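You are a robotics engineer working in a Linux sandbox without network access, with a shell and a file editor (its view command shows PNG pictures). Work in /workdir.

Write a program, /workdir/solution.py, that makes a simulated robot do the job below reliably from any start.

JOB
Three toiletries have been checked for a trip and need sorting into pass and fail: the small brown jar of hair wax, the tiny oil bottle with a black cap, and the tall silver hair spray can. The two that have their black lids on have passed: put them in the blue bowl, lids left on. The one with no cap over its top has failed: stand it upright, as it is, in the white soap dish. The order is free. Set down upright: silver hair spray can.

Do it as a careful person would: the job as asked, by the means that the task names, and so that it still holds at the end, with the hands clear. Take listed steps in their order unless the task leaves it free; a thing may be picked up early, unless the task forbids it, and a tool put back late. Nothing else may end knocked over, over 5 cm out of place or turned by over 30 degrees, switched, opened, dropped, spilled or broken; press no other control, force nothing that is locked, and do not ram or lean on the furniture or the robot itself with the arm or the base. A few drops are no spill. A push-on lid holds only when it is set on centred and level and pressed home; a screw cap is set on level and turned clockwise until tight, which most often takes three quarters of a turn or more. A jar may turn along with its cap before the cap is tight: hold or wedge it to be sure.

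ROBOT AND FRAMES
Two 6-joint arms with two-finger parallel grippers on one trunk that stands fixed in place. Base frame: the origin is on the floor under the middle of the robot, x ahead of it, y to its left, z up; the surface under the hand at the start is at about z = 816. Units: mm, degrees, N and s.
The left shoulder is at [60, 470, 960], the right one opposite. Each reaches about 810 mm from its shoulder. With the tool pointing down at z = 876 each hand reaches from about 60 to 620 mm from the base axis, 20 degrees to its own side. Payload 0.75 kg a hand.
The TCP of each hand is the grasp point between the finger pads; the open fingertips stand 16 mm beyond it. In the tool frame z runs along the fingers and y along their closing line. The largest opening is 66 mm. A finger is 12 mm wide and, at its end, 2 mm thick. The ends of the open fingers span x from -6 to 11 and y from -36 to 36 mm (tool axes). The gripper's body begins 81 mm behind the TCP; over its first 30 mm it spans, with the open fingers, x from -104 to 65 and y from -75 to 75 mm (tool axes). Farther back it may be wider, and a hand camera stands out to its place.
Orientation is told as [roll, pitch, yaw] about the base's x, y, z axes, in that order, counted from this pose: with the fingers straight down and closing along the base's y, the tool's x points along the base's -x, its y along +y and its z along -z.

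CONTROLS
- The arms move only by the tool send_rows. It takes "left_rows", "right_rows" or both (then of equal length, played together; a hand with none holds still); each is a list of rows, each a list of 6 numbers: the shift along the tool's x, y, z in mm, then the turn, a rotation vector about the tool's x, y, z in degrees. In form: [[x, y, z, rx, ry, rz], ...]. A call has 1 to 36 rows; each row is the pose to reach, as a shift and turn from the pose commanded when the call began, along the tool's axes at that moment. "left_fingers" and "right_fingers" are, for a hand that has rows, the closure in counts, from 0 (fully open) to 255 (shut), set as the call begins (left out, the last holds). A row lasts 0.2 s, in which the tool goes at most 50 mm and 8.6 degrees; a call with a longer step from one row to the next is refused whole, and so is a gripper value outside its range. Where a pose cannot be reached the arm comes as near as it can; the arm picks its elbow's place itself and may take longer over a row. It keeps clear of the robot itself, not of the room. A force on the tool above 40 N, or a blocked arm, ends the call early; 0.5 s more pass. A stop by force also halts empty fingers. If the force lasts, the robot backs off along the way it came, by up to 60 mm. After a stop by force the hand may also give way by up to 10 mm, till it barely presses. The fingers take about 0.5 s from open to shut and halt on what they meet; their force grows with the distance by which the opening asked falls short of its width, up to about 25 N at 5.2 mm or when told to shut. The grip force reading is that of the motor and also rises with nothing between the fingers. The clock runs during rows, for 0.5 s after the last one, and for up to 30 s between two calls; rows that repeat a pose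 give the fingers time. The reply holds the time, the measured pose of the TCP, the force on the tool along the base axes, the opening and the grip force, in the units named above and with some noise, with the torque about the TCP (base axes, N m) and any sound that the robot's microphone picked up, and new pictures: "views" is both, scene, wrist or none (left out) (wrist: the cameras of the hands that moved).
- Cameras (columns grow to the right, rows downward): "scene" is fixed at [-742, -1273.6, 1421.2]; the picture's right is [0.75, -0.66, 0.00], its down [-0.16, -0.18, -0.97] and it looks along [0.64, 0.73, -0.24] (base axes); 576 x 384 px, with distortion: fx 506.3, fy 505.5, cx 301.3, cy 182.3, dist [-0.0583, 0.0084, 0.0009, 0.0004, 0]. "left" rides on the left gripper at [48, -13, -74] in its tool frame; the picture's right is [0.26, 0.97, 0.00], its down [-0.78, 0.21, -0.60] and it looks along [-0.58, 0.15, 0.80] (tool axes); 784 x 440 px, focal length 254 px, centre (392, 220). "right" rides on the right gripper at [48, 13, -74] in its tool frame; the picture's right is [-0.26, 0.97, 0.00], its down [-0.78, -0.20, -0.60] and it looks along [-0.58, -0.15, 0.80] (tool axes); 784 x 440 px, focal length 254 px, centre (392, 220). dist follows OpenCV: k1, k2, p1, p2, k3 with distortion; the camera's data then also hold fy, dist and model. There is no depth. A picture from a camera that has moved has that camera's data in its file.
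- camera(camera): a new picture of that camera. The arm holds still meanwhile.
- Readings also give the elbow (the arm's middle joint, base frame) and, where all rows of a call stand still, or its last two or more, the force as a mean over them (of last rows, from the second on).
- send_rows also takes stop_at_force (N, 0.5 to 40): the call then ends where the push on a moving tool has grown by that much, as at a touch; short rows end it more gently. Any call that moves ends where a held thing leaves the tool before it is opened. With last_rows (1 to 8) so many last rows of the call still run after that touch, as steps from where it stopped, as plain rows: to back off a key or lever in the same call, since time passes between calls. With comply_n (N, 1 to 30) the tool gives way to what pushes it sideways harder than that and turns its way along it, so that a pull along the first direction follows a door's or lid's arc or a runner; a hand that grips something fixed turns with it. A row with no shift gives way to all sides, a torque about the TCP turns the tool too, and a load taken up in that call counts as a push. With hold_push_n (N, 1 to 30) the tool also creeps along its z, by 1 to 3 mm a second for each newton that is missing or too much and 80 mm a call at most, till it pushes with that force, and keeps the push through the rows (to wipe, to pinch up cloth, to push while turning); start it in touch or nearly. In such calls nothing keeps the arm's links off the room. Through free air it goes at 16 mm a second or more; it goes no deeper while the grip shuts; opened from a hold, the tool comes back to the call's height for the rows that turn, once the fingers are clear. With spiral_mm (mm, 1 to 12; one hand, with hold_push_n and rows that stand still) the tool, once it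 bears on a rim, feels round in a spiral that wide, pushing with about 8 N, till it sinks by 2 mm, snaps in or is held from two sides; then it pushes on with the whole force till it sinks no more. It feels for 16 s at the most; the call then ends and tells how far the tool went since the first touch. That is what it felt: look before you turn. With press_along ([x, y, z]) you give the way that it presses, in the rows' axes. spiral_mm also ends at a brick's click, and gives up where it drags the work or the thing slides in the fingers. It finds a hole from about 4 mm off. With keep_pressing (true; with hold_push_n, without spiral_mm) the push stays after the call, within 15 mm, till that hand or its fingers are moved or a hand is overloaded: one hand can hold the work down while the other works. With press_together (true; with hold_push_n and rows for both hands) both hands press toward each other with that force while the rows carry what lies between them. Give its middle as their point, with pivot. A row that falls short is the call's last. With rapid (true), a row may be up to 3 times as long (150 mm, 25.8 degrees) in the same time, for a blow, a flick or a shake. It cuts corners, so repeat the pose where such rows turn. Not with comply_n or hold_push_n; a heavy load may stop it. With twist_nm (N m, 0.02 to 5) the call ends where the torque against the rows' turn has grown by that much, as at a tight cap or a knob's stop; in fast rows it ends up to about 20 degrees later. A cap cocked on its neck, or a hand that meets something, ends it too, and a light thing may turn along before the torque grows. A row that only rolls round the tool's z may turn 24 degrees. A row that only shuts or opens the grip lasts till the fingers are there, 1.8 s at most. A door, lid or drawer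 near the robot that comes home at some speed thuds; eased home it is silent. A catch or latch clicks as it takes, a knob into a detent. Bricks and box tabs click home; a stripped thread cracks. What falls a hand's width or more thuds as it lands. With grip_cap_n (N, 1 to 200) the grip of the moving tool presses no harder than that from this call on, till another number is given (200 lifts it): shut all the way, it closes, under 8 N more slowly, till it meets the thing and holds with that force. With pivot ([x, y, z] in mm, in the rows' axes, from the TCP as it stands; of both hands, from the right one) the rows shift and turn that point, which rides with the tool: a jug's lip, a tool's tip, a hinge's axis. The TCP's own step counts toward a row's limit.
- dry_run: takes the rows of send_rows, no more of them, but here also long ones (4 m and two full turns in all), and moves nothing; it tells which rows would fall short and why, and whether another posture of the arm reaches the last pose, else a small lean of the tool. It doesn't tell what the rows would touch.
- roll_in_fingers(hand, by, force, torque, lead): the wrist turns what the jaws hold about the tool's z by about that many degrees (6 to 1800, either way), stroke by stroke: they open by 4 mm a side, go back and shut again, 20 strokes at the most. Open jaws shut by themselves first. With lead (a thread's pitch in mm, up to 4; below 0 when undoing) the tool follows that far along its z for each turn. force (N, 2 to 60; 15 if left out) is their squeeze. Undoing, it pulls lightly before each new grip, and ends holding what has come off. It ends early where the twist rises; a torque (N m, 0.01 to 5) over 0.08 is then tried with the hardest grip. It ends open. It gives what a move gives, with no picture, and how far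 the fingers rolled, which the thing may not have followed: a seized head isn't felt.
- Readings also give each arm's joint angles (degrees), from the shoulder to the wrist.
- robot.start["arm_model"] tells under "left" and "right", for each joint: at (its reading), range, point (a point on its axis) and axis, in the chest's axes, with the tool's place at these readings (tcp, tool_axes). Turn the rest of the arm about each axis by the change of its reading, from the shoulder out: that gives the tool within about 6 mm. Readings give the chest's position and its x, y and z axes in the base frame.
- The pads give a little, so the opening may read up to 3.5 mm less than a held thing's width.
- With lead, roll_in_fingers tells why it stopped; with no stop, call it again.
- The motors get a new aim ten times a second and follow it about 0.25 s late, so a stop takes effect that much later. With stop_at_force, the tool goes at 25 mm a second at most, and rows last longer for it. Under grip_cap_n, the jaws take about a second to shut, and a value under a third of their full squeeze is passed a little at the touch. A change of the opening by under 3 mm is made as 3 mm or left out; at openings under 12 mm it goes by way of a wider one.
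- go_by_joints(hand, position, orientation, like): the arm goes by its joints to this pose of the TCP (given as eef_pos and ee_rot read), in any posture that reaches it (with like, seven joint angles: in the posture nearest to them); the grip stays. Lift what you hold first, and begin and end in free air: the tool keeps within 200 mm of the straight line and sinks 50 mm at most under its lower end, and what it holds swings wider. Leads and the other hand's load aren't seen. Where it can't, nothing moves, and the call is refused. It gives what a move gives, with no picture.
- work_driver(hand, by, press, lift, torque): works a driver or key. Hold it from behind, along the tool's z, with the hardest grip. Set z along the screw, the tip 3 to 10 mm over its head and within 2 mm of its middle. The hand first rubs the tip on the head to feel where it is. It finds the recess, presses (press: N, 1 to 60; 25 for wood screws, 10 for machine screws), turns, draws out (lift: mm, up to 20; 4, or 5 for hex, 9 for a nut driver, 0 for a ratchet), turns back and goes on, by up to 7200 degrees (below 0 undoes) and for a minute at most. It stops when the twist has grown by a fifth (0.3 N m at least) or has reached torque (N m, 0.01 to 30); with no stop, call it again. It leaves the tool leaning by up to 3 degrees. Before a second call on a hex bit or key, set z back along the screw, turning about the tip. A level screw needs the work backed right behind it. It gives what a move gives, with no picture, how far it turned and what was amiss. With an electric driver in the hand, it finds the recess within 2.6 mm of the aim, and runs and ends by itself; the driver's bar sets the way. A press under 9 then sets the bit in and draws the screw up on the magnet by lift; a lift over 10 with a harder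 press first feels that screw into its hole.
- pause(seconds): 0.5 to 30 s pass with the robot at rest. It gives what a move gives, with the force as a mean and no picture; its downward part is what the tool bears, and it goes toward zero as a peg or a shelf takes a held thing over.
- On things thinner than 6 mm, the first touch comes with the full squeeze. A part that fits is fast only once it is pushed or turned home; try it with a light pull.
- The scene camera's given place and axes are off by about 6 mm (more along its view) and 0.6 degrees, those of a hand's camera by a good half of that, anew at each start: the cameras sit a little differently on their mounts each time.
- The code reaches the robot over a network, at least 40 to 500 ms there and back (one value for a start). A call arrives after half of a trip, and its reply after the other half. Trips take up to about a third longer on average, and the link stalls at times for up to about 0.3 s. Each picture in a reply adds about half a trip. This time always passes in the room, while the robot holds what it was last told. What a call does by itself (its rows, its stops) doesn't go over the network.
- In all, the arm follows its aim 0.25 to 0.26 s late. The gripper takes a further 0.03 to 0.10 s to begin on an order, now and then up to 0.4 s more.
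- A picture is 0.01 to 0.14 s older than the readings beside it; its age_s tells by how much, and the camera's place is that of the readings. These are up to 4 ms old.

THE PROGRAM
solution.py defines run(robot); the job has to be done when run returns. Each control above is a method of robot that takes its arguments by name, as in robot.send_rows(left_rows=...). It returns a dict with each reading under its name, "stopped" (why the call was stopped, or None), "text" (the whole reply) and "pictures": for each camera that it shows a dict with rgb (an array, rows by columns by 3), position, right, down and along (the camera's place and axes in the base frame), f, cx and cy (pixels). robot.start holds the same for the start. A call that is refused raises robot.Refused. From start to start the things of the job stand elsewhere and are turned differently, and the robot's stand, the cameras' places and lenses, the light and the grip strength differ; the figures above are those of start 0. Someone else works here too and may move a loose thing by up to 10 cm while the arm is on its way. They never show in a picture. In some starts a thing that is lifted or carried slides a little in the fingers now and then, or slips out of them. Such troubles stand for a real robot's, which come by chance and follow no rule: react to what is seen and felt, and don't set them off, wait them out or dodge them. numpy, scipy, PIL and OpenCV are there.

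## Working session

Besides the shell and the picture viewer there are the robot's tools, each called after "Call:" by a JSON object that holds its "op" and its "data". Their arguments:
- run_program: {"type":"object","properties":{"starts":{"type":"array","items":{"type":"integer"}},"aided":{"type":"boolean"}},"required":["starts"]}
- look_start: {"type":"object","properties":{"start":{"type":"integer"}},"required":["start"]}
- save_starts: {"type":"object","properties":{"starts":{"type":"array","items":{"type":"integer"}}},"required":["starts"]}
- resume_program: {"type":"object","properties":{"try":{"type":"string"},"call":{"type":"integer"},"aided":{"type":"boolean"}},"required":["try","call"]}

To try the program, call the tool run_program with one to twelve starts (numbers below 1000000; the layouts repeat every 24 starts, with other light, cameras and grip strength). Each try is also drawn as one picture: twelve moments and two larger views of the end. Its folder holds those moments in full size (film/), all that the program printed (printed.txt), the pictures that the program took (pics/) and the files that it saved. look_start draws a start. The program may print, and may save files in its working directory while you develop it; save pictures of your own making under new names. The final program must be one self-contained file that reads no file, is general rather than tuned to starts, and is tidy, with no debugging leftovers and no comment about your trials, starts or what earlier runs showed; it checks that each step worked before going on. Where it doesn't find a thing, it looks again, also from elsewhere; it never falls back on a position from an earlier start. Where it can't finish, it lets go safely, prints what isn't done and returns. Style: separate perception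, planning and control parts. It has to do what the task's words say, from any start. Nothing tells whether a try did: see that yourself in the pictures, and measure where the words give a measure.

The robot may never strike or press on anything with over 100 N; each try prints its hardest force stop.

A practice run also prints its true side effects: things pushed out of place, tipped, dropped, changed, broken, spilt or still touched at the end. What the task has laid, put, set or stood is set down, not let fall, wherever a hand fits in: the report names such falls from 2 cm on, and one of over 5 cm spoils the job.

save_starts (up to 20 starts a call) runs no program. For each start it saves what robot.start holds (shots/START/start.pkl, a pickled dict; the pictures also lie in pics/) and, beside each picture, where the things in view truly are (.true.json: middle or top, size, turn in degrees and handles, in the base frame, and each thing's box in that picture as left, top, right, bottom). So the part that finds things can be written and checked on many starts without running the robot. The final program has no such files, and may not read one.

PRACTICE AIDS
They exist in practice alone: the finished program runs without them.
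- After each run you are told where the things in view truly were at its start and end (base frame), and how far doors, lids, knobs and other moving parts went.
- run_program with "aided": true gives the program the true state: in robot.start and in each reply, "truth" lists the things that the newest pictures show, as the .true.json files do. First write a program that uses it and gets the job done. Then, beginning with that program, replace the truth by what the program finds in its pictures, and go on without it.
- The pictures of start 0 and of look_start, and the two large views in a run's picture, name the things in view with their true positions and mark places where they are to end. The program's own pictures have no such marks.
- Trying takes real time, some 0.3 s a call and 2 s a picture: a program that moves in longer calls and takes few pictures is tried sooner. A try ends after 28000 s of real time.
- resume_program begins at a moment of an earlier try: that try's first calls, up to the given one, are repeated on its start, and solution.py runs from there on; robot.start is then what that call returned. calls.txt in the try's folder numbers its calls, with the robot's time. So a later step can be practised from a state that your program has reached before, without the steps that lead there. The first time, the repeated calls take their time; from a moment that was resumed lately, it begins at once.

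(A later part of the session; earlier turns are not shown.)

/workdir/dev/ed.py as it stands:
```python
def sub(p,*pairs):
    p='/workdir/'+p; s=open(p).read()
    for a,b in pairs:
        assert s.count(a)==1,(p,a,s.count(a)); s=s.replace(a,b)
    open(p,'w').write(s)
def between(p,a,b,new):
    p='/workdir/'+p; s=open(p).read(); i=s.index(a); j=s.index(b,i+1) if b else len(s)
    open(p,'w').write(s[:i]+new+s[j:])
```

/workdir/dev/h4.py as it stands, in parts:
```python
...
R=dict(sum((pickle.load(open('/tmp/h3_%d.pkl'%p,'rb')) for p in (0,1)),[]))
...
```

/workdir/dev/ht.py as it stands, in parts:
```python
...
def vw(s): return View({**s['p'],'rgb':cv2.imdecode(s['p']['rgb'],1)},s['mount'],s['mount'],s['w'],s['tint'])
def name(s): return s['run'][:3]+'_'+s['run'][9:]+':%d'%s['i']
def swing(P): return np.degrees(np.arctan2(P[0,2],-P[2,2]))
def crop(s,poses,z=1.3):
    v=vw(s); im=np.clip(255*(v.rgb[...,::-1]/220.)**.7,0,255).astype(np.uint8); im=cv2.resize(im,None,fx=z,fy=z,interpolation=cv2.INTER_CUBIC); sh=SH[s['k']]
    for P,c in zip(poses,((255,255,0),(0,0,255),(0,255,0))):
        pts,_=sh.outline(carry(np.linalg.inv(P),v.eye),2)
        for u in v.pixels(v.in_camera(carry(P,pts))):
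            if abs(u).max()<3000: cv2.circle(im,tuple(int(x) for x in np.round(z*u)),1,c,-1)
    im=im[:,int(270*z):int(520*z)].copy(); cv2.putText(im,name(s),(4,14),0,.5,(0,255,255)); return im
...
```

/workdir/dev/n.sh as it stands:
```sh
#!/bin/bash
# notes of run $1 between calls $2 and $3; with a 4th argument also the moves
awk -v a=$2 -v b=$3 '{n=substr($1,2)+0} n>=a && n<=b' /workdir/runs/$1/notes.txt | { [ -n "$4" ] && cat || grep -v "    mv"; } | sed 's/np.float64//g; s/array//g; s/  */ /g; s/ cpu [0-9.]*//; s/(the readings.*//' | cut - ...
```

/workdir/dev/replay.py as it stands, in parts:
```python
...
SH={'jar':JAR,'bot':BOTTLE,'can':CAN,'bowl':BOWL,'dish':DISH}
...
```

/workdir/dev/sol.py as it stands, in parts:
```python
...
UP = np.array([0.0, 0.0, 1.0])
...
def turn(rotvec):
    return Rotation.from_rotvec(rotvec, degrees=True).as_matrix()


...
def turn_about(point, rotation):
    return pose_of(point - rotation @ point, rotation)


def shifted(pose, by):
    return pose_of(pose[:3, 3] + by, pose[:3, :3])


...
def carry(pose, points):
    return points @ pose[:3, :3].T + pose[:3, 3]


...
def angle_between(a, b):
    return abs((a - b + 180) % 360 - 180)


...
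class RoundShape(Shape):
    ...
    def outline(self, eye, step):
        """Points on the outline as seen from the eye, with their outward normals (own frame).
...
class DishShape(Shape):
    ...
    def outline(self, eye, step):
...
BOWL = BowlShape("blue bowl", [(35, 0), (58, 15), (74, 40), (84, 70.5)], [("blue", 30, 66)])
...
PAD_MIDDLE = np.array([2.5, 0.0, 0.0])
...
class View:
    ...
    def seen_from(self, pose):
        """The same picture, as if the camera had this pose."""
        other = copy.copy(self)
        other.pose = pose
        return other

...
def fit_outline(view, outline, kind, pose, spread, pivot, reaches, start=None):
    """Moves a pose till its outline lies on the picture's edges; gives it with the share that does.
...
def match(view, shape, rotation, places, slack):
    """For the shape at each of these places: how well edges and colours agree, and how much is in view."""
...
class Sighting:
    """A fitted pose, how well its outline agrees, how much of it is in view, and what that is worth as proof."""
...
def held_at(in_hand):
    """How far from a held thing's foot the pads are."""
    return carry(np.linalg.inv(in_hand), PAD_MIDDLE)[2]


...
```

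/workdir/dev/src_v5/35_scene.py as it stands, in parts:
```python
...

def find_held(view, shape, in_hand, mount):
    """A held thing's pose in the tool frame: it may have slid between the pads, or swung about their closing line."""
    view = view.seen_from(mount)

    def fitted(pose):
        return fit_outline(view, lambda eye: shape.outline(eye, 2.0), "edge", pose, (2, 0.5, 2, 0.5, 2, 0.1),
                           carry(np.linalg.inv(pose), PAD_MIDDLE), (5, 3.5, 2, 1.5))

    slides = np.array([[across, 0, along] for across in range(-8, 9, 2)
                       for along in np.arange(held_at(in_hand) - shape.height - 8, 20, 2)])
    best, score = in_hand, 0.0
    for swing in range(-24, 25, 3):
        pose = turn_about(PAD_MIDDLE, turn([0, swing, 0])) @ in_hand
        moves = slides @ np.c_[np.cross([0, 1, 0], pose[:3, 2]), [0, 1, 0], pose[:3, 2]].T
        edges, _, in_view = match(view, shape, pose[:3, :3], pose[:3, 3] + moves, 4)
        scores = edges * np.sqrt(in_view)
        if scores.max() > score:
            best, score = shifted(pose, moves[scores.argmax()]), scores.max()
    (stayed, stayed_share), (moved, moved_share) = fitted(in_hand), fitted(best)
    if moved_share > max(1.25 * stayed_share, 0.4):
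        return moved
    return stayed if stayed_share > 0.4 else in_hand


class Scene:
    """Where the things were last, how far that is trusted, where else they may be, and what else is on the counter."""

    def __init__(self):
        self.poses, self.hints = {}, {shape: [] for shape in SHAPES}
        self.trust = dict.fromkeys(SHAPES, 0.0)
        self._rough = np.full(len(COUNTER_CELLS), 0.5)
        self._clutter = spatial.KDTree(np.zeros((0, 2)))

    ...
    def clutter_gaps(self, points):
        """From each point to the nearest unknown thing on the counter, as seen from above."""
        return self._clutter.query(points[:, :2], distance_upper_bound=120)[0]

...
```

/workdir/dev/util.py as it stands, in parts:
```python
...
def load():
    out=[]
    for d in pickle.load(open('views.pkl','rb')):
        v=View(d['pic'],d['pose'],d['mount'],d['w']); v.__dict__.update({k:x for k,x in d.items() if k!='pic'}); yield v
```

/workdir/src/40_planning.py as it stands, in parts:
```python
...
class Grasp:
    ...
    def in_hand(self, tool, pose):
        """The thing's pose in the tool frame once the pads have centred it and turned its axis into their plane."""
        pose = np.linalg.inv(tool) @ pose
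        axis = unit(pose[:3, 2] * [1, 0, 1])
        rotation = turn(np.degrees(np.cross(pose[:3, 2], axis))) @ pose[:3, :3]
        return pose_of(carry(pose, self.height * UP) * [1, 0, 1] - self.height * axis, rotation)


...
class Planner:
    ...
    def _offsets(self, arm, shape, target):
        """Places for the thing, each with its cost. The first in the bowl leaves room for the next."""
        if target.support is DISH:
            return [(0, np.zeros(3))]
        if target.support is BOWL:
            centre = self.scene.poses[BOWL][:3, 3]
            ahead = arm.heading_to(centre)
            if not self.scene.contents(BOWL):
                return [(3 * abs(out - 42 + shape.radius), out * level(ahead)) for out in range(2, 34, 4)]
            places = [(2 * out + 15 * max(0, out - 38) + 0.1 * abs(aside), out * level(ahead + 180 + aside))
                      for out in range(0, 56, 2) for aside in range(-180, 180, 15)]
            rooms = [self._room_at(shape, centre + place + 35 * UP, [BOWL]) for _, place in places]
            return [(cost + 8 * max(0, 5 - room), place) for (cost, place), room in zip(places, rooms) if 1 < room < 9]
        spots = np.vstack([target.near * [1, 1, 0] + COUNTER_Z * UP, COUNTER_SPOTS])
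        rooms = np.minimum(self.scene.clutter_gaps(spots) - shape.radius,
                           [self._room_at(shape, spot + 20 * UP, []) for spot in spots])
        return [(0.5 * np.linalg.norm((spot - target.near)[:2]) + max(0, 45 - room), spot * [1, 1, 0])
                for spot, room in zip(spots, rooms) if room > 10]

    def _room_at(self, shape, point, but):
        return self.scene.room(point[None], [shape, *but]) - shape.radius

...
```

```bash
cd /workdir/dev; cat > h5.py <<'E'
from h4 import *
ims=[]
for n,s in enumerate(S):
    if name(s) in sys.argv[1:]:
        print(name(s),s['k'],'first %.0f %.0f'%(held_at(s['first']['ih']),swing(s['first']['ih'])),'true0 %.0f %.0f'%(held_at(s['first']['true']),swing(s['first']['true'])),'true %.0f %.0f'%(held_at(s['true']),swing(s['true'])),'w',s['w'])
        for r in R[n]: print('    %.0f %.0f q%.2f e%.2f c%.2f iv%.2f'%(held_at(r['P']),swing(r['P']),r['q'],r['e'],r['c'],r['iv']))
        ims.append(crop(s,[R[n][0]['P'],max(R[n][1:],key=lambda r:r['q'])['P']]))
cv2.imwrite('/workdir/view/a.png',np.hstack(ims))
E
python3 h5.py 012_240:94 012_964:146 015_729:155 012_727:22 013_736:22 014_112:26
```

```text
012_240:94 bot first 36 -12 true0 38 -12 true 73 -12 w 22.4
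    36 -13 q0.64 e0.59 c0.25 iv0.53
    70 4 q0.59 e0.83 c1.00 iv0.64
    63 7 q0.51 e0.75 c1.00 iv0.66
    75 -15 q0.71 e0.80 c0.84 iv0.67
    73 2 q0.57 e0.75 c1.00 iv0.62
    70 -11 q0.54 e0.79 c0.82 iv0.68
    90 10 q0.50 e0.63 c1.00 iv0.76
012_727:22 can first 130 -13 true0 143 -12 true 143 -12 w 45.3
    130 -13 q0.58 e0.60 c1.00 iv0.69
    142 -11 q0.67 e0.86 c1.00 iv0.86
    206 5 q0.38 e0.52 c0.87 iv1.00
    142 -1 q0.53 e0.64 c0.76 iv0.78
    203 9 q0.34 e0.57 c0.79 iv1.00
    199 6 q0.34 e0.54 c0.89 iv1.00
    211 9 q0.25 e0.49 c0.98 iv1.00
012_964:146 bot first 39 -12 true0 40 -13 true 75 -13 w 22.3
    39 -13 q0.59 e0.61 c0.31 iv0.61
    74 -13 q0.72 e0.89 c0.70 iv0.73
    84 -8 q0.68 e0.73 c0.66 iv0.84
    71 -11 q0.74 e0.90 c0.68 iv0.77
    89 -6 q0.68 e0.74 c1.00 iv0.89
    83 3 q0.40 e0.79 c1.00 iv0.74
    79 -11 q0.64 e0.76 c0.69 iv0.79
013_736:22 can first 131 -12 true0 140 -11 true 140 -11 w 45.2
    131 -12 q0.51 e0.54 c0.78 iv0.67
    141 -11 q0.65 e0.75 c0.78 iv0.74
    181 -9 q0.34 e0.49 c1.00 iv0.88
    196 -9 q0.28 e0.41 c1.00 iv1.00
    206 -6 q0.29 e0.39 c1.00 iv1.00
    201 -6 q0.21 e0.40 c1.00 iv1.00
    210 -6 q0.21 e0.33 c1.00 iv1.00
014_112:26 can first 131 -13 true0 142 -12 true 159 -9 w 45.3
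    131 -12 q0.26 e0.28 c0.78 iv0.68
    157 -8 q0.67 e0.80 c0.98 iv0.83
    154 -9 q0.53 e0.65 c1.00 iv0.85
    156 -2 q0.33 e0.56 c0.95 iv0.81
    207 -4 q0.25 e0.40 c0.91 iv1.00
    159 -17 q0.23 e0.43 c1.00 iv0.82
    151 1 q0.23 e0.33 c1.00 iv0.81
015_729:155 bot first 28 -98 true0 40 -96 true 23 -98 w 30.4
    28 -99 q0.78 e0.90 c1.00 iv0.78
    28 -97 q0.64 e0.94 c1.00 iv0.79
    27 -109 q0.61 e0.84 c1.00 iv0.77
    30 -87 q0.46 e0.79 c1.00 iv0.82
    25 -98 q0.58 e0.87 c1.00 iv0.79
    24 -107 q0.70 e0.79 c1.00 iv0.78
    21 -91 q0.58 e0.78 c1.00 iv0.80
```

View /workdir/view/a.png

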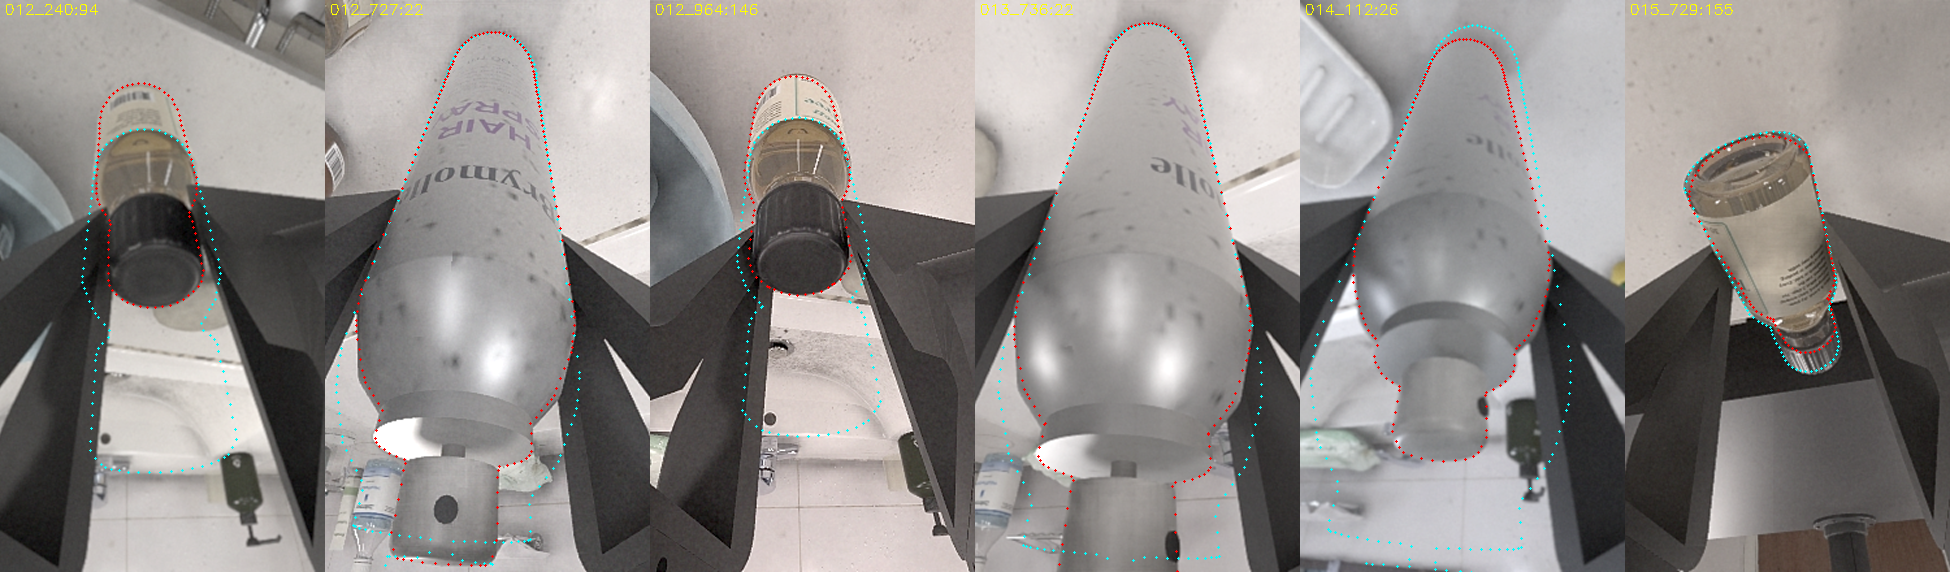

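```bash
cd /workdir/dev; cat > h6.py <<'E'
from ht import *
R=dict(sum((pickle.load(open('/tmp/h3_%d.pkl'%p,'rb')) for p in (0,1)),[]))
def ev(rule,label,show=True):
    out={k:[] for k in ('can','jar','bot')}; bad=[]
    for n,s in enumerate(S):
        if s['run'].startswith('012_start240') and 188<s['i']<200: continue
        P=rule(R[n],s); sl=held_at(s['true'])-held_at(s['first']['ih']); er=held_at(P)-held_at(s['true'])
        es=swing(P)-swing(s['true'])
        out[s['k']].append((er,es))
        if abs(er)>8 or abs(es)>8: bad.append('%s %s sl%.0f er%.0f es%.0f'%(name(s),s['k'],sl,er,es))
    print(label,{k:(len(v),np.sqrt(np.mean(np.square(v),axis=0)).round(1).tolist()) for k,v in out.items()},len(bad))
    if show: print('   '+' | '.join(bad[:22]))
def old(rows,s):
    if rows[1]['q']>max(1.25*rows[0]['q'],.4): return rows[1]['P']
    return rows[0]['P'] if rows[0]['q']>.4 else s['first']['ih']
def mk(score,f,least,keep=6):
    def rule(rows,s):
        b=max(rows[1:1+keep],key=score)
        if score(b)>max(f*score(rows[0]),least): return b['P']
        return rows[0]['P'] if rows[0]['q']>.4 else s['first']['ih']
    return rule
if __name__=='__main__':
    ev(old,'old')
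    for f in (1.1,1.15,1.2,1.25):
        ev(mk(lambda r:np.sqrt(r['q']*r['e']),f,.45),'qe %.2f'%f)
    ev(mk(lambda r:np.sqrt(r['q']*r['e'])*r['c']**.2,1.2,.45),'qe c.2')
    ev(mk(lambda r:np.sqrt(r['q']*r['e']),1.15,.45,4),'qe keep4')
E
python3 h6.py | cut -c1-900
```

```text
old {'can': (243, [5.6, 11.4]), 'jar': (238, [2.6, 1.7]), 'bot': (226, [5.7, 1.4])} 23
   011_3:26 can sl9 er-9 es1 | 011_3:28 can sl10 er-9 es1 | 011_3:96 bot sl33 er8 es-2 | 012_240:94 bot sl37 er-37 es-1 | 012_240:95 bot sl38 er-37 es-2 | 012_240:188 can sl71 er-71 es-177 | 012_727:22 can sl13 er-13 es-1 | 012_727:24 can sl13 er-13 es-1 | 012_964:146 bot sl36 er-36 es-0 | 013_736:52 can sl9 er-9 es-0 | 013_736:68 can sl9 er-9 es-0 | 014_112:24 can sl11 er-11 es-1 | 014_113:103 jar sl9 er-9 es0 | 014_113:166 bot sl4 er-10 es0 | 014_113:171 bot sl4 er-11 es1 | 015_729:152 bot sl12 er-12 es-3 | 017_1930:95 bot sl15 er-16 es-4 | 017_1930:97 bot sl15 er-15 es-5 | 017_1930:102 bot sl14 er17 es8 | 017_1930:105 bot sl14 er16 es6 | 017_1930:118 bot sl13 er-14 es-4 | 017_500:79 jar sl9 er-9 es-9
qe 1.10 {'can': (243, [8.8, 11.4]), 'jar': (238, [2.4, 1.6]), 'bot': (226, [3.2, 1.3])} 13
   011_3:26 can sl9 er-9 es1 | 011_3:28 can sl10 er-9 es1 | 012_240:188 can sl71 er-71 es-177 | 014_113:153 bot sl3 er-10 es-0 | 014_113:155 bot sl4 er-10 es-0 | 014_113:157 bot sl4 er-10 es1 | 014_113:166 bot sl4 er-10 es0 | 014_113:171 bot sl4 er-11 es1 | 015_729:152 bot sl12 er-12 es-3 | 017_261:41 can sl1 er110 es-21 | 017_268:123 bot sl-1 er-4 es8 | 017_500:79 jar sl9 er-9 es-9 | 017_500:80 jar sl8 er-8 es-9
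qe 1.15 {'can': (243, [8.8, 11.4]), 'jar': (238, [2.4, 1.6]), 'bot': (226, [3.2, 1.2])} 12
   011_3:26 can sl9 er-9 es1 | 011_3:28 can sl10 er-9 es1 | 012_240:188 can sl71 er-71 es-177 | 014_113:153 bot sl3 er-10 es-0 | 014_113:155 bot sl4 er-10 es-0 | 014_113:157 bot sl4 er-10 es1 | 014_113:166 bot sl4 er-10 es0 | 014_113:171 bot sl4 er-11 es1 | 015_729:152 bot sl12 er-12 es-3 | 017_261:41 can sl1 er110 es-21 | 017_500:79 jar sl9 er-9 es-9 | 017_500:80 jar sl8 er-8 es-9
qe 1.20 {'can': (243, [8.9, 11.4]), 'jar': (238, [2.5, 1.6]), 'bot': (226, [3.2, 1.2])} 13
   011_3:26 can sl9 er-9 es1 | 011_3:28 can sl10 er-9 es1 | 012_240:188 can sl71 er-71 es-177 | 013_736:52 can sl9 er-9 es-0 | 014_113:153 bot sl3 er-10 es-0 | 014_113:155 bot sl4 er-10 es-0 | 014_113:157 bot sl4 er-10 es1 | 014_113:166 bot sl4 er-10 es0 | 014_113:171 bot sl4 er-11 es1 | 015_729:152 bot sl12 er-12 es-3 | 017_261:41 can sl1 er110 es-21 | 017_500:79 jar sl9 er-9 es-9 | 017_500:80 jar sl8 er-8 es-9
qe 1.25 {'can': (243, [8.9, 11.4]), 'jar': (238, [2.5, 1.6]), 'bot': (226, [4.6, 1.2])} 13
   011_3:26 can sl9 er-9 es1 | 011_3:28 can sl10 er-9 es1 | 012_240:94 bot sl37 er-37 es-1 | 012_240:95 bot sl38 er-37 es-2 | 012_240:188 can sl71 er-71 es-177 | 013_736:52 can sl9 er-9 es-0 | 014_113:155 bot sl4 er-10 es-0 | 014_113:157 bot sl4 er-10 es1 | 014_113:166 bot sl4 er-10 es0 | 015_729:152 bot sl12 er-12 es-3 | 017_261:41 can sl1 er110 es-21 | 017_500:79 jar sl9 er-9 es-9 | 017_500:80 jar sl8 er-8 es-9
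qe c.2 {'can': (243, [8.9, 11.4]), 'jar': (238, [2.5, 1.7]), 'bot': (226, [3.1, 1.2])} 13
   011_3:26 can sl9 er-9 es1 | 011_3:28 can sl10 er-9 es1 | 012_240:188 can sl71 er-71 es-177 | 013_736:52 can sl9 er-9 es-0 | 014_113:153 bot sl3 er-10 es-0 | 014_113:155 bot sl4 er-10 es-0 | 014_113:157 bot sl4 er-10 es1 | 014_113:166 bot sl4 er-10 es0 | 014_113:171 bot sl4 er-11 es1 | 015_729:152 bot sl12 er-12 es-3 | 017_261:41 can sl1 er110 es-21 | 017_500:79 jar sl9 er-9 es-9 | 017_500:80 jar sl8 er-8 es-9
qe keep4 {'can': (243, [8.8, 11.5]), 'jar': (238, [2.5, 1.7]), 'bot': (226, [3.1, 1.2])} 12
   011_3:26 can sl9 er-9 es1 | 011_3:28 can sl10 er-9 es1 | 012_240:188 can sl71 er-71 es-177 | 012_727:24 can sl13 er-1 es11 | 014_113:155 bot sl4 er-10 es-0 | 014_113:157 bot sl4 er-10 es1 | 014_113:166 bot sl4 er-10 es0 | 014_113:171 bot sl4 er-11 es1 | 015_729:152 bot sl12 er-12 es-3 | 017_261:41 can sl1 er110 es-21 | 017_500:79 jar sl9 er-9 es-9 | 017_500:80 jar sl8 er-8 es-9
```

```bash
cd /workdir/dev; python3 h5.py 017_261:41 014_113:153 014_113:166 017_500:79 011_3:26
```

```text
011_3:26 can first 131 -11 true0 137 -12 true 141 -12 w 45.5
    132 -11 q0.70 e0.74 c0.78 iv0.72
    131 -11 q0.65 e0.75 c0.78 iv0.74
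    193 10 q0.28 e0.39 c0.60 iv0.95
    211 11 q0.19 e0.28 c0.60 iv1.00
    197 10 q0.33 e0.49 c0.63 iv0.97
    202 12 q0.21 e0.29 c0.61 iv1.00
    207 10 q0.28 e0.45 c0.63 iv1.00
014_113:153 bot first 38 -13 true0 41 -11 true 41 -11 w 30.1
    38 -13 q0.57 e0.68 c0.89 iv0.64
    38 -16 q0.58 e0.68 c0.83 iv0.73
    30 -6 q0.63 e0.78 c0.83 iv0.60
    76 -5 q0.33 e0.48 c0.58 iv0.89
    62 6 q0.37 e0.61 c1.00 iv0.74
    54 8 q0.51 e0.63 c0.93 iv0.73
    31 -11 q0.74 e0.81 c0.89 iv0.60
014_113:166 bot first 38 -13 true0 41 -11 true 42 -12 w 30.1
    38 -13 q0.54 e0.76 c0.50 iv0.66
    31 -12 q0.75 e0.92 c0.50 iv0.60
    38 -16 q0.60 e0.78 c0.48 iv0.70
    39 -25 q0.49 e0.69 c0.52 iv0.78
    28 -5 q0.70 e0.86 c0.47 iv0.62
    35 -7 q0.54 e0.83 c0.47 iv0.63
    36 -25 q0.49 e0.69 c0.52 iv0.77
017_261:41 can first 99 67 true0 101 67 true 101 67 w 44.6
    99 67 q0.88 e0.00 c1.00 iv0.00
    211 46 q0.41 e0.49 c1.00 iv1.00
    208 46 q0.38 e0.48 c1.00 iv1.00
    197 46 q0.34 e0.49 c1.00 iv1.00
    204 46 q0.33 e0.47 c1.00 iv1.00
    195 61 q0.42 e0.45 c1.00 iv1.00
    187 60 q0.38 e0.47 c1.00 iv1.00
017_500:79 jar first 19 -66 true0 28 -57 true 28 -57 w 51.1
    19 -67 q0.52 e0.62 c1.00 iv0.84
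    31 -69 q0.45 e0.69 c0.45 iv0.88
    18 -61 q0.46 e0.56 c1.00 iv0.88
    31 -58 q0.35 e0.56 c0.84 iv0.88
    29 -77 q0.38 e0.56 c0.45 iv0.88
    18 -69 q0.52 e0.65 c1.00 iv0.86
    21 -53 q0.37 e0.51 c1.00 iv0.86
```

View /workdir/view/a.png

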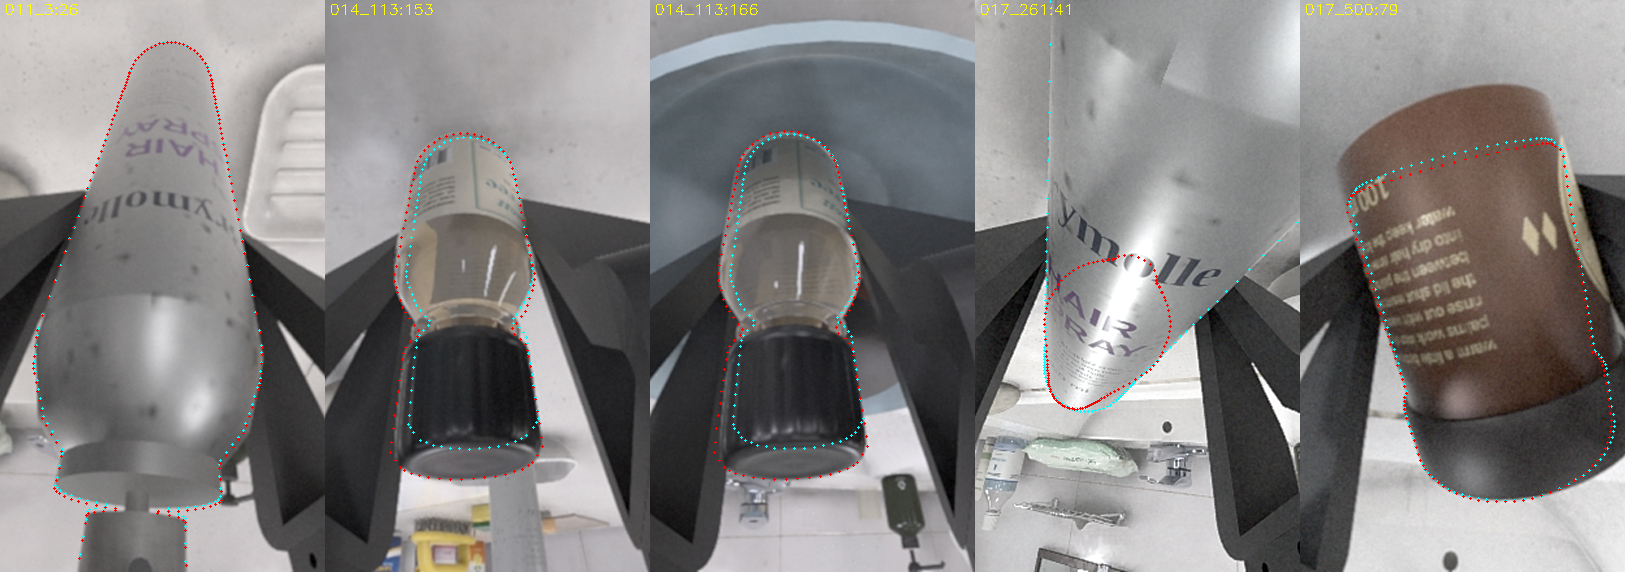

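```bash
cd /workdir/dev; python3 ht.py 017_500:79 017_500:80 | cut -c1-200; ./n.sh 017_start500 0 400 | grep -v "berth" | head -120
```

```text
017_500:79 jar 1 w 51.1 est 19 -66 true 28 -57 [ 3. -9. -2.]
017_500:80 jar 2 w 51.1 est 19 -67 true 27 -57 [ 3. -7. -3.]
[0 0s] SURVEY left
[5 9s] look [] can [409 72 818] t0 0.80 e[-1 6]
[5 9s] look [] dish [307 253 814] t0 0.72 e[-1 6]; jar~[282 -83] 0.47; bot~[293 -87] 0.40
[5 9s] [(([-0.6, 0.2, -0.2, 2.7, 1.3, -0.2]), ([0. , 0. , 0.3])), (([0., 0., 0., 0., 0., 0.]), ([0., 0., 0.]))]
[5 9s] SURVEY right
[9 26s] look [] bowl [ 361 -246 818] t0 1.00 e[-2 7]; jar~[282 -83] 0.47; bot~[293 -87] 0.40
[9 26s] look [] jar [283 -83 810] t0 0.82 e[0 7]; bot~[242 -2] 0.52
[9 26s] [(([-0.6, 0.2, -0.2, 2.7, 1.3, -0.2]), ([0. , 0. , 0.3])), (([ 0.7, 0.1, -0.1, -3.4, 0.1, -1.3]), ([-3.9, 13.2, -4.1]))]
[9 26s] FIND bot
[12 42s] look ['bot'] bot [245 0 807] t0 0.72 e[ 2 10]
[12 42s] PICK left can h-48 L12 z132
[15 59s] look ['can'] can [409 71 819] t0 0.80 e[0 5]
[17 63s] look ['can'] can [408 70 818] t0 0.80 e[-1 4]
[19 66s] look ['can'] can [409 70 819] t0 0.80 e[0 4]
[24 76s] look [] held [ 2.8 0.1 -1. ] tilt 0.4
[24 76s] APPROACH left ('dish', None, False)
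[26 84s] look ['dish'] dish [310 252 816] t0 0.77 e[2 5]; held [ 2.2 0.1 -0.9] tilt 0.5
[26 84s] PUT left ('dish', None, False)
[28 90s] look ['dish'] dish [308 252 816] t0 0.77 e[0 5]; held [ 2.8 0.2 -0.5] tilt 0.5
[31 95s] look [] held [2.9 0.2 0.2] tilt 0.2
[39 107s] look [] held [ 3.6 -0. -0. ] tilt 0.5
[39 107s] RELEASE left
[41 115s] INSPECT can
[43 119s] look ['can', 'dish'] can [309 252 829] t0 0.83 e[-1 5]; dish [308 252 816] t0 0.84 e[0 5]
[43 119s] PICK right jar h60 L12 z38
[46 130s] look ['jar'] jar [282 -81 813] t0 0.93 e[-1 9]
[48 135s] look ['jar'] jar [281 -79 813] t0 0.93 e[-2 11]
[50 139s] look ['jar'] jar [282 -79 814] t0 0.93 e[-1 11]
[54 147s] look [] held [ 2.1 -0.1 -0.4] tilt 0.4
[54 147s] APPROACH right ('bowl', None, False)
[56 154s] look ['bowl'] bowl [ 360 -237 818] t0 1.00 e[-3 16]; held [ 2.1 -0.1 -0.4] tilt 0.4
[56 154s] SABOTAGE jar
[59 162s] RECOVER
[60 165s] FIND jar
[62 171s] look ['jar'] jar [ 329 -121 839] t90 0.67 e[ 6 12]
[62 171s] SHOVE jar
[65 190s] look ['jar'] jar? [ 329 -121 839] t90 0.41 e[ 6 12]
[65 190s] SETBACK the hair wax jar is not where it was
[65 190s] RECOVER
[65 190s] FIND jar
[68 203s] look ['jar'] jar [ 323 -126 850] t90 0.59 e[-1 8]
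[68 203s] PICK right jar h31 L0 z30
[70 214s] look ['jar'] jar [ 324 -123 848] t90 0.59 e[2 9]
[72 219s] look ['jar'] jar [ 318 -124 854] t90 0.59 e[-4 8]
[74 223s] look ['jar'] jar [ 320 -122 850] t90 0.59 e[-2 8]
[79 233s] look [] held [-16.3 -0.5 -3.7] tilt 66.8
[79 233s] SETBACK the hair wax jar has slid in the fingers
[79 233s] RECOVER
[79 233s] SET_ASIDE right
[80 235s] look [] held [-16.5 -0.6 -3.6] tilt 67.2
[80 235s] PUT right (None, ([ 363.7, -105.2, 861.5]), np.True_)
[81 238s] STOP stopped in row 5 (right hand): the held thing left the tool; the commanded pose is now the measured one
[81 238s] SETBACK the hair wax jar slipped out of the fingers
[81 238s] SETBACK the hair wax jar slipped out of the fingers
[83 244s] FIND jar
[85 248s] look ['jar'] jar [359 -76 836] t90 0.66 e[1 7]
[85 248s] PICK left jar h-50 L30 z30
[88 269s] look ['jar'] jar [365 -80 843] t89 0.86 e[6 2]
[90 274s] look ['jar'] jar [364 -79 845] t89 0.86 e[5 3]
[92 278s] look ['jar'] jar [364 -79 845] t89 0.86 e[5 3]
[97 288s] look [] held [-5.3 0. 3.1] tilt 90.1
[97 288s] PUT left (None, ([ 350. , -103.4, 816. ]), True)
[100 302s] look [] held [-5.1 0.1 3.1] tilt 91.0
[102 305s] look [] held [-5.1 0.1 3.2] tilt 90.0
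[111 318s] look [] held [-5.1 0.1 3.9] tilt 91.5
[111 318s] RELEASE left
[113 325s] INSPECT jar
[116 337s] look ['jar'] jar [375 124 841] t90 0.94 e[-1 5]
[116 337s] PICK right bot h69 L12 z37
[120 352s] look ['bot'] bot [244 2 809] t0 0.84 e[ 1 11]
[122 356s] look ['bot'] bot [242 2 814] t0 0.84 e[-1 12]
[124 360s] look ['bot'] bot [242 1 816] t0 0.87 e[ 0 11]
[128 369s] look [] held [ 3.6 -0.3 -0.9] tilt 0.2
[128 369s] APPROACH right ('bowl', None, False)
[130 377s] look ['bowl'] bowl [ 360 -245 816] t0 0.95 e[-5 15]; held [ 3.6 -0.2 -0.8] tilt 0.2
[130 377s] PUT right ('bowl', None, False)
[132 382s] look ['bowl'] bowl [ 363 -251 813] t0 1.00 e[-2 9]; held [ 2.9 -0.1 -0.4] tilt 1.3
[141 396s] look [] held [ 2.9 0.1 -0.4] tilt 0.3
[151 411s] look [] held [ 3.3 0.1 -0.6] tilt 0.1
[151 411s] RELEASE right
[154 419s] INSPECT bot
[156 424s] look ['bot', 'bowl'] bowl [ 363 -251 815] t0 1.00 e[-3 9]; bot [ 394 -230 814] t2 0.55 e[ 8 18]
[156 424s] PICK left jar h-171 L-30 z30
[160 456s] look ['jar'] jar [380 125 838] t90 0.94 e[4 5]
[162 461s] look ['jar'] jar [377 122 842] t89 0.94 e[1 3]
[164 465s] look ['jar'] jar [377 122 844] t90 0.94 e[1 2]
[168 474s] look [] held [-4.3 -0. -5. ] tilt 92.1
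[168 474s] PUT left (None, ([341.2, 128.6, 835.9]), False)
[168 474s] SETBACK there is no way to set the hair wax jar down
[168 474s] RECOVER
[168 474s] SET_ASIDE left
[169 478s] look [] held [-4.3 -0. -5. ] tilt 92.6
[169 478s] PUT left (None, ([341.3, 112.5, 858.1]), np.True_)
[171 482s] look [] held [-4.3 -0. -5. ] tilt 90.4
[173 486s] look [] held [-4.3 0. -4.9] tilt 89.9
[181 498s] look [] held [-4.2 0. -5.1] tilt 89.0
[181 498s] RELEASE left
[184 509s] INSPECT bot
[188 526s] look ['bot', 'bowl'] bowl [ 363 -251 815] t0 1.00 e[-3 9]; bot [ 384 -238 824] t1 0.55 e[-3 8]
[188 526s] PICK left jar h-173 L-30 z30
[192 555s] look ['jar'] jar [378 103 839] t89 0.91 e[2 2]
[194 560s] look ['jar'] jar [377 104 843] t90 0.93 e[1 2]
[196 564s] look ['jar'] jar [377 103 845] t89 0.93 e[1 2]
[200 573s] look [] held [-3.9 0.1 -6. ] tilt 89.3
[200 573s] PUT left (None, ([341.1, 99. , 846. ]), False)
[202 582s] look [] held [-0.1 -0. -3.6] tilt 1.2
[203 585s] look [] held [-0.1 -0. -3.6] tilt 1.3
[211 597s] look [] bowl? [ 363 -251 815] t0 0.48 e[-3 9]; held [-0.3 0.1 -3.9] tilt 0.4
[211 597s] RELEASE left
[213 603s] INSPECT jar
[216 615s] look ['jar'] bowl? [ 363 -251 815] t0 0.48 e[-3 9]; jar [338 80 817] t0 0.82 e[1 4]; bowl~[ 369 -256] 0.43
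[216 615s] FIND bowl
[219 625s] look ['bowl'] bowl [ 362 -253 815] t0 1.00 e[-4 7]
[219 625s] PICK right jar h63 L24 z38
[221 640s] look ['jar'] jar [339 82 816] t0 0.82 e[1 6]
[223 644s] look ['jar'] jar [340 85 814] t0 0.82 e[3 9]
[225 648s] look ['jar'] jar [340 85 814] t0 0.82 e[3 8]
[230 658s] look [] held [ 4.1 -0.2 -1.6] tilt 0.5
[230 658s] APPROACH right ('bowl', None, False)
[232 666s] look ['bowl'] bowl [ 361 -245 818] t0 1.00 e[-5 15]; held [10. -0.3 22.7] tilt 11.6
```

```bash
cd /workdir/dev; ./n.sh 017_start500 232 500 | grep -v "berth" | head -70; ls ../runs/017_start500
```

```text
[232 666s] look ['bowl'] bowl [ 361 -245 818] t0 1.00 e[-5 15]; held [10. -0.3 22.7] tilt 11.6
[232 666s] SETBACK the hair wax jar has slid in the fingers
[232 666s] RECOVER
[232 666s] SET_ASIDE right
[233 668s] look [] held [10. -0.4 22.7] tilt 11.8
[233 668s] PUT right (None, ([ 310.4, -132.7, 913.8]), np.False_)
[235 675s] look [] held [10.1 -0.4 22.6] tilt 0.2
[237 678s] look [] held [10. -0.4 22.6] tilt 0.4
[243 688s] look [] held [10. -0.4 22.6] tilt 0.8
[243 688s] RELEASE right
[246 697s] INSPECT bot
[248 702s] look ['bot', 'bowl'] bowl [ 362 -254 814] t0 1.00 e[-4 6]; bot [ 378 -243 825] t2 0.55 e[-10 2]
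[248 702s] PICK right jar h55 L6 z38
[250 712s] look ['jar'] jar [328 -95 810] t1 0.77 e[1 8]
[252 717s] look ['jar'] jar [328 -94 812] t1 0.84 e[0 8]
[254 721s] look ['jar'] jar [327 -94 813] t1 0.84 e[0 9]
[259 730s] look [] held [ 2.7 0. -0. ] tilt 0.2
[259 730s] APPROACH right ('bowl', None, False)
[261 738s] look ['bowl'] bowl [ 363 -248 816] t0 1.00 e[-3 12]; held [ 0.4 0.1 25.9] tilt 11.3
[261 738s] SETBACK the hair wax jar has slid in the fingers
[261 738s] RECOVER
[261 738s] SET_ASIDE right
[262 740s] look [] held [ 0.5 0.1 25.8] tilt 11.1
[262 740s] PUT right (None, ([ 343.4, -132.1, 909.6]), np.False_)
[264 747s] look [] held [ 0.7 -0.1 25.6] tilt 0.4
[266 750s] look [] held [ 0.9 -0.1 25.5] tilt 0.4
[276 765s] look [] held [ 0.9 -0.2 25.4] tilt 0.5
[276 765s] RELEASE right
[279 775s] INSPECT bot
[281 780s] look ['bot', 'bowl'] bowl [ 363 -253 814] t0 1.00 e[-3 7]; bot [ 391 -232 817] t6 0.75 e[ 1 11]
[281 780s] PICK right jar h60 L0 z38
[283 792s] look ['jar'] jar [303 -66 811] t0 0.96 e[2 8]
[285 796s] look ['jar'] jar [303 -67 813] t0 0.96 e[2 8]
[287 800s] look ['jar'] jar [303 -66 813] t0 0.96 e[2 8]
[292 810s] look [] held [ 3.6 -0.1 1.1] tilt 0.6
[292 810s] APPROACH right ('bowl', None, False)
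[294 816s] look ['bowl'] bowl [ 364 -248 816] t0 1.00 e[-2 12]; held [ 3.6 -0.1 1.1] tilt 0.2
[294 816s] PUT right ('bowl', None, False)
[296 822s] look ['bowl'] bowl [ 365 -252 813] t0 1.00 e[-1 8]; held [ 3.6 -0.1 1.1] tilt 1.0
[305 837s] look [] held [3.8 0. 1. ] tilt 0.0
[312 847s] look [] held [ 3.7 -0. 1. ] tilt 0.4
[312 847s] RELEASE right
[314 853s] INSPECT jar
[316 858s] look ['jar', 'bowl'] bowl [ 365 -253 815] t0 1.00 e[0 7]; jar [ 354 -263 823] t1 0.84 e[0 7]
[316 858s] INSPECT jar
[318 861s] look ['jar', 'bowl'] bowl [ 364 -253 815] t0 1.00 e[-1 7]; jar [ 354 -263 819] t1 0.84 e[0 8]
[318 861s] INSPECT bot
[320 865s] look ['bot', 'bowl'] bowl [ 365 -253 815] t0 1.00 e[0 7]; bot [ 392 -235 827] t7 0.75 e[1 8]
[320 865s] INSPECT can
[323 875s] look ['can', 'dish'] can [309 252 825] t0 0.83 e[0 5]; dish [308 252 816] t0 0.85 e[0 5]
calls.txt
dbg
film
film.png
log.pkl
notes.txt
pics
printed.txt
solution.py
views.pkl
```

```bash
cd /workdir/dev; cat > /tmp/e1.py <<'E'
import sys; sys.path.insert(0,'/workdir/dev')
from ed import *
between('src/35_scene.py','def find_held(','class Scene:','''def swing_of(in_hand):
    """How far a held thing's axis is turned from the fingers, about their closing line."""
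    return np.degrees(np.arctan2(in_hand[0, 2], -in_hand[2, 2]))


def slid_poses(view, shape, in_hand):
    """The likeliest poses, unlike each other, after a slide between the pads or a swing about their closing line."""
    slides = np.array([[across, 0, along] for across in range(-8, 9, 2)
                       for along in np.arange(held_at(in_hand) - shape.height - 8, 20, 2)])
    rated, poses = [], []
    for swing in range(-24, 25, 3):
        pose = turn_about(PAD_MIDDLE, turn([0, swing, 0])) @ in_hand
        moves = slides @ np.c_[np.cross([0, 1, 0], pose[:3, 2]), [0, 1, 0], pose[:3, 2]].T
        edges, _, in_view = match(view, shape, pose[:3, :3], pose[:3, 3] + moves, 4)
        scores = edges * np.sqrt(in_view)
        rated += [(scores[index], shifted(pose, moves[index])) for index in np.argsort(-scores)[:8]]
    for _, pose in sorted(rated, key=lambda pair: -pair[0]):
        if len(poses) < 6 and all(abs(held_at(pose) - held_at(other)) > 3
                                  or angle_between(swing_of(pose), swing_of(other)) > 7 for other in poses):
            poses.append(pose)
    return poses


def find_held(view, shape, in_hand, mount):
    """A held thing's pose in the tool frame. It is taken to have moved only where that fits clearly better."""
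    view = view.seen_from(mount)

    def fitted(pose):
        pose, share = fit_outline(view, lambda eye: shape.outline(eye, 2.0), "edge", pose, (2, 0.5, 2, 0.5, 2, 0.1),
                                  carry(np.linalg.inv(pose), PAD_MIDDLE), (5, 3.5, 2, 1.5))
        edges, _, in_view = match(view, shape, pose[:3, :3], pose[None, :3, 3], 2)
        return Sighting(pose, share, in_view[0], np.sqrt(share * edges[0]))

    stayed = fitted(in_hand)
    moved = max(map(fitted, slid_poses(view, shape, in_hand)), key=lambda sighting: sighting.worth)
    if moved.worth > max(1.15 * stayed.worth, 0.45) and moved.quality > stayed.quality:
        return moved.pose
    return stayed.pose if stayed.quality > 0.4 else in_hand


''')
sub('src/40_planning.py',("""        rooms = np.minimum(self.scene.clutter_gaps(spots) - shape.radius,
                           [self._room_at(shape, spot + 20 * UP, []) for spot in spots])
""","""        rooms = np.min([self.scene.clutter_gaps(spots) - shape.radius]
                       + [[self._room_at(shape, spot + z * UP, []) for spot in spots] for z in (20, BOWL.height)], axis=0)
"""))
E
python3 /tmp/e1.py; awk 'length>120{print FILENAME": "FNR}' ../src/*.py
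```

```text
../src/40_planning.py: 237
```

```bash
cd /workdir/dev; cat > /tmp/e2.py <<'E'
import sys; sys.path.insert(0,'/workdir/dev')
from ed import *
sub('src/40_planning.py',("""        rooms = np.min([self.scene.clutter_gaps(spots) - shape.radius]
                       + [[self._room_at(shape, spot + z * UP, []) for spot in spots] for z in (20, BOWL.height)], axis=0)
""","""        rooms = [min(self._room_at(shape, spot + z * UP, []) for z in (20, BOWL.height)) for spot in spots]
        rooms = np.minimum(rooms, self.scene.clutter_gaps(spots) - shape.radius)
"""))
E
python3 /tmp/e2.py; awk 'length>120{print FILENAME": "FNR}' ../src/*.py; python3 build.py logwrap.py
cat > h7.py <<'E'
from ht import *
import time
part=int(sys.argv[1]); t=time.time(); seq=-1; out=[]; bad=[]
for s in S:
    if s['n']==1: seq+=1; ih=s['first']['ih']
    if seq%2!=part or (s['run'].startswith('012_start240') and 187<s['i']<200): continue
    new=find_held(vw(s),SH[s['k']],ih,s['mount']); er=held_at(new)-held_at(s['true']); es=swing(new)-swing(s['true'])
    jump=held_at(new)-held_at(ih); ih=new; out.append((er,es))
    if abs(er)>8 or abs(es)>6: bad.append('%s %s er%.0f es%.0f j%.0f'%(name(s),s['k'],er,es,jump))
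print(len(out),np.sqrt(np.mean(np.square(out),axis=0)).round(1),'%.2fs each'%((time.time()-t)/len(out)),' | '.join(bad))
E
(OMP_NUM_THREADS=1 python3 h7.py 0 & OMP_NUM_THREADS=1 python3 h7.py 1; wait) 2>&1 | tail | cut -c1-900
```

```text
350 [3.  1.2] 0.30s each 011_3:26 can er-9 es1 j0 | 011_3:28 can er-9 es1 j-0 | 014_113:153 bot er-10 es-0 j-6 | 014_113:155 bot er-10 es-0 j0 | 014_113:157 bot er-11 es2 j0 | 014_113:166 bot er-10 es0 j-0 | 014_113:171 bot er-10 es0 j-0 | 015_729:152 bot er-12 es-3 j-0 | 017_500:79 jar er-9 es-9 j-0 | 017_500:80 jar er-8 es-10 j-0
356 [2.5 1.1] 0.30s each 014_113:131 bot er-8 es2 j-0
```

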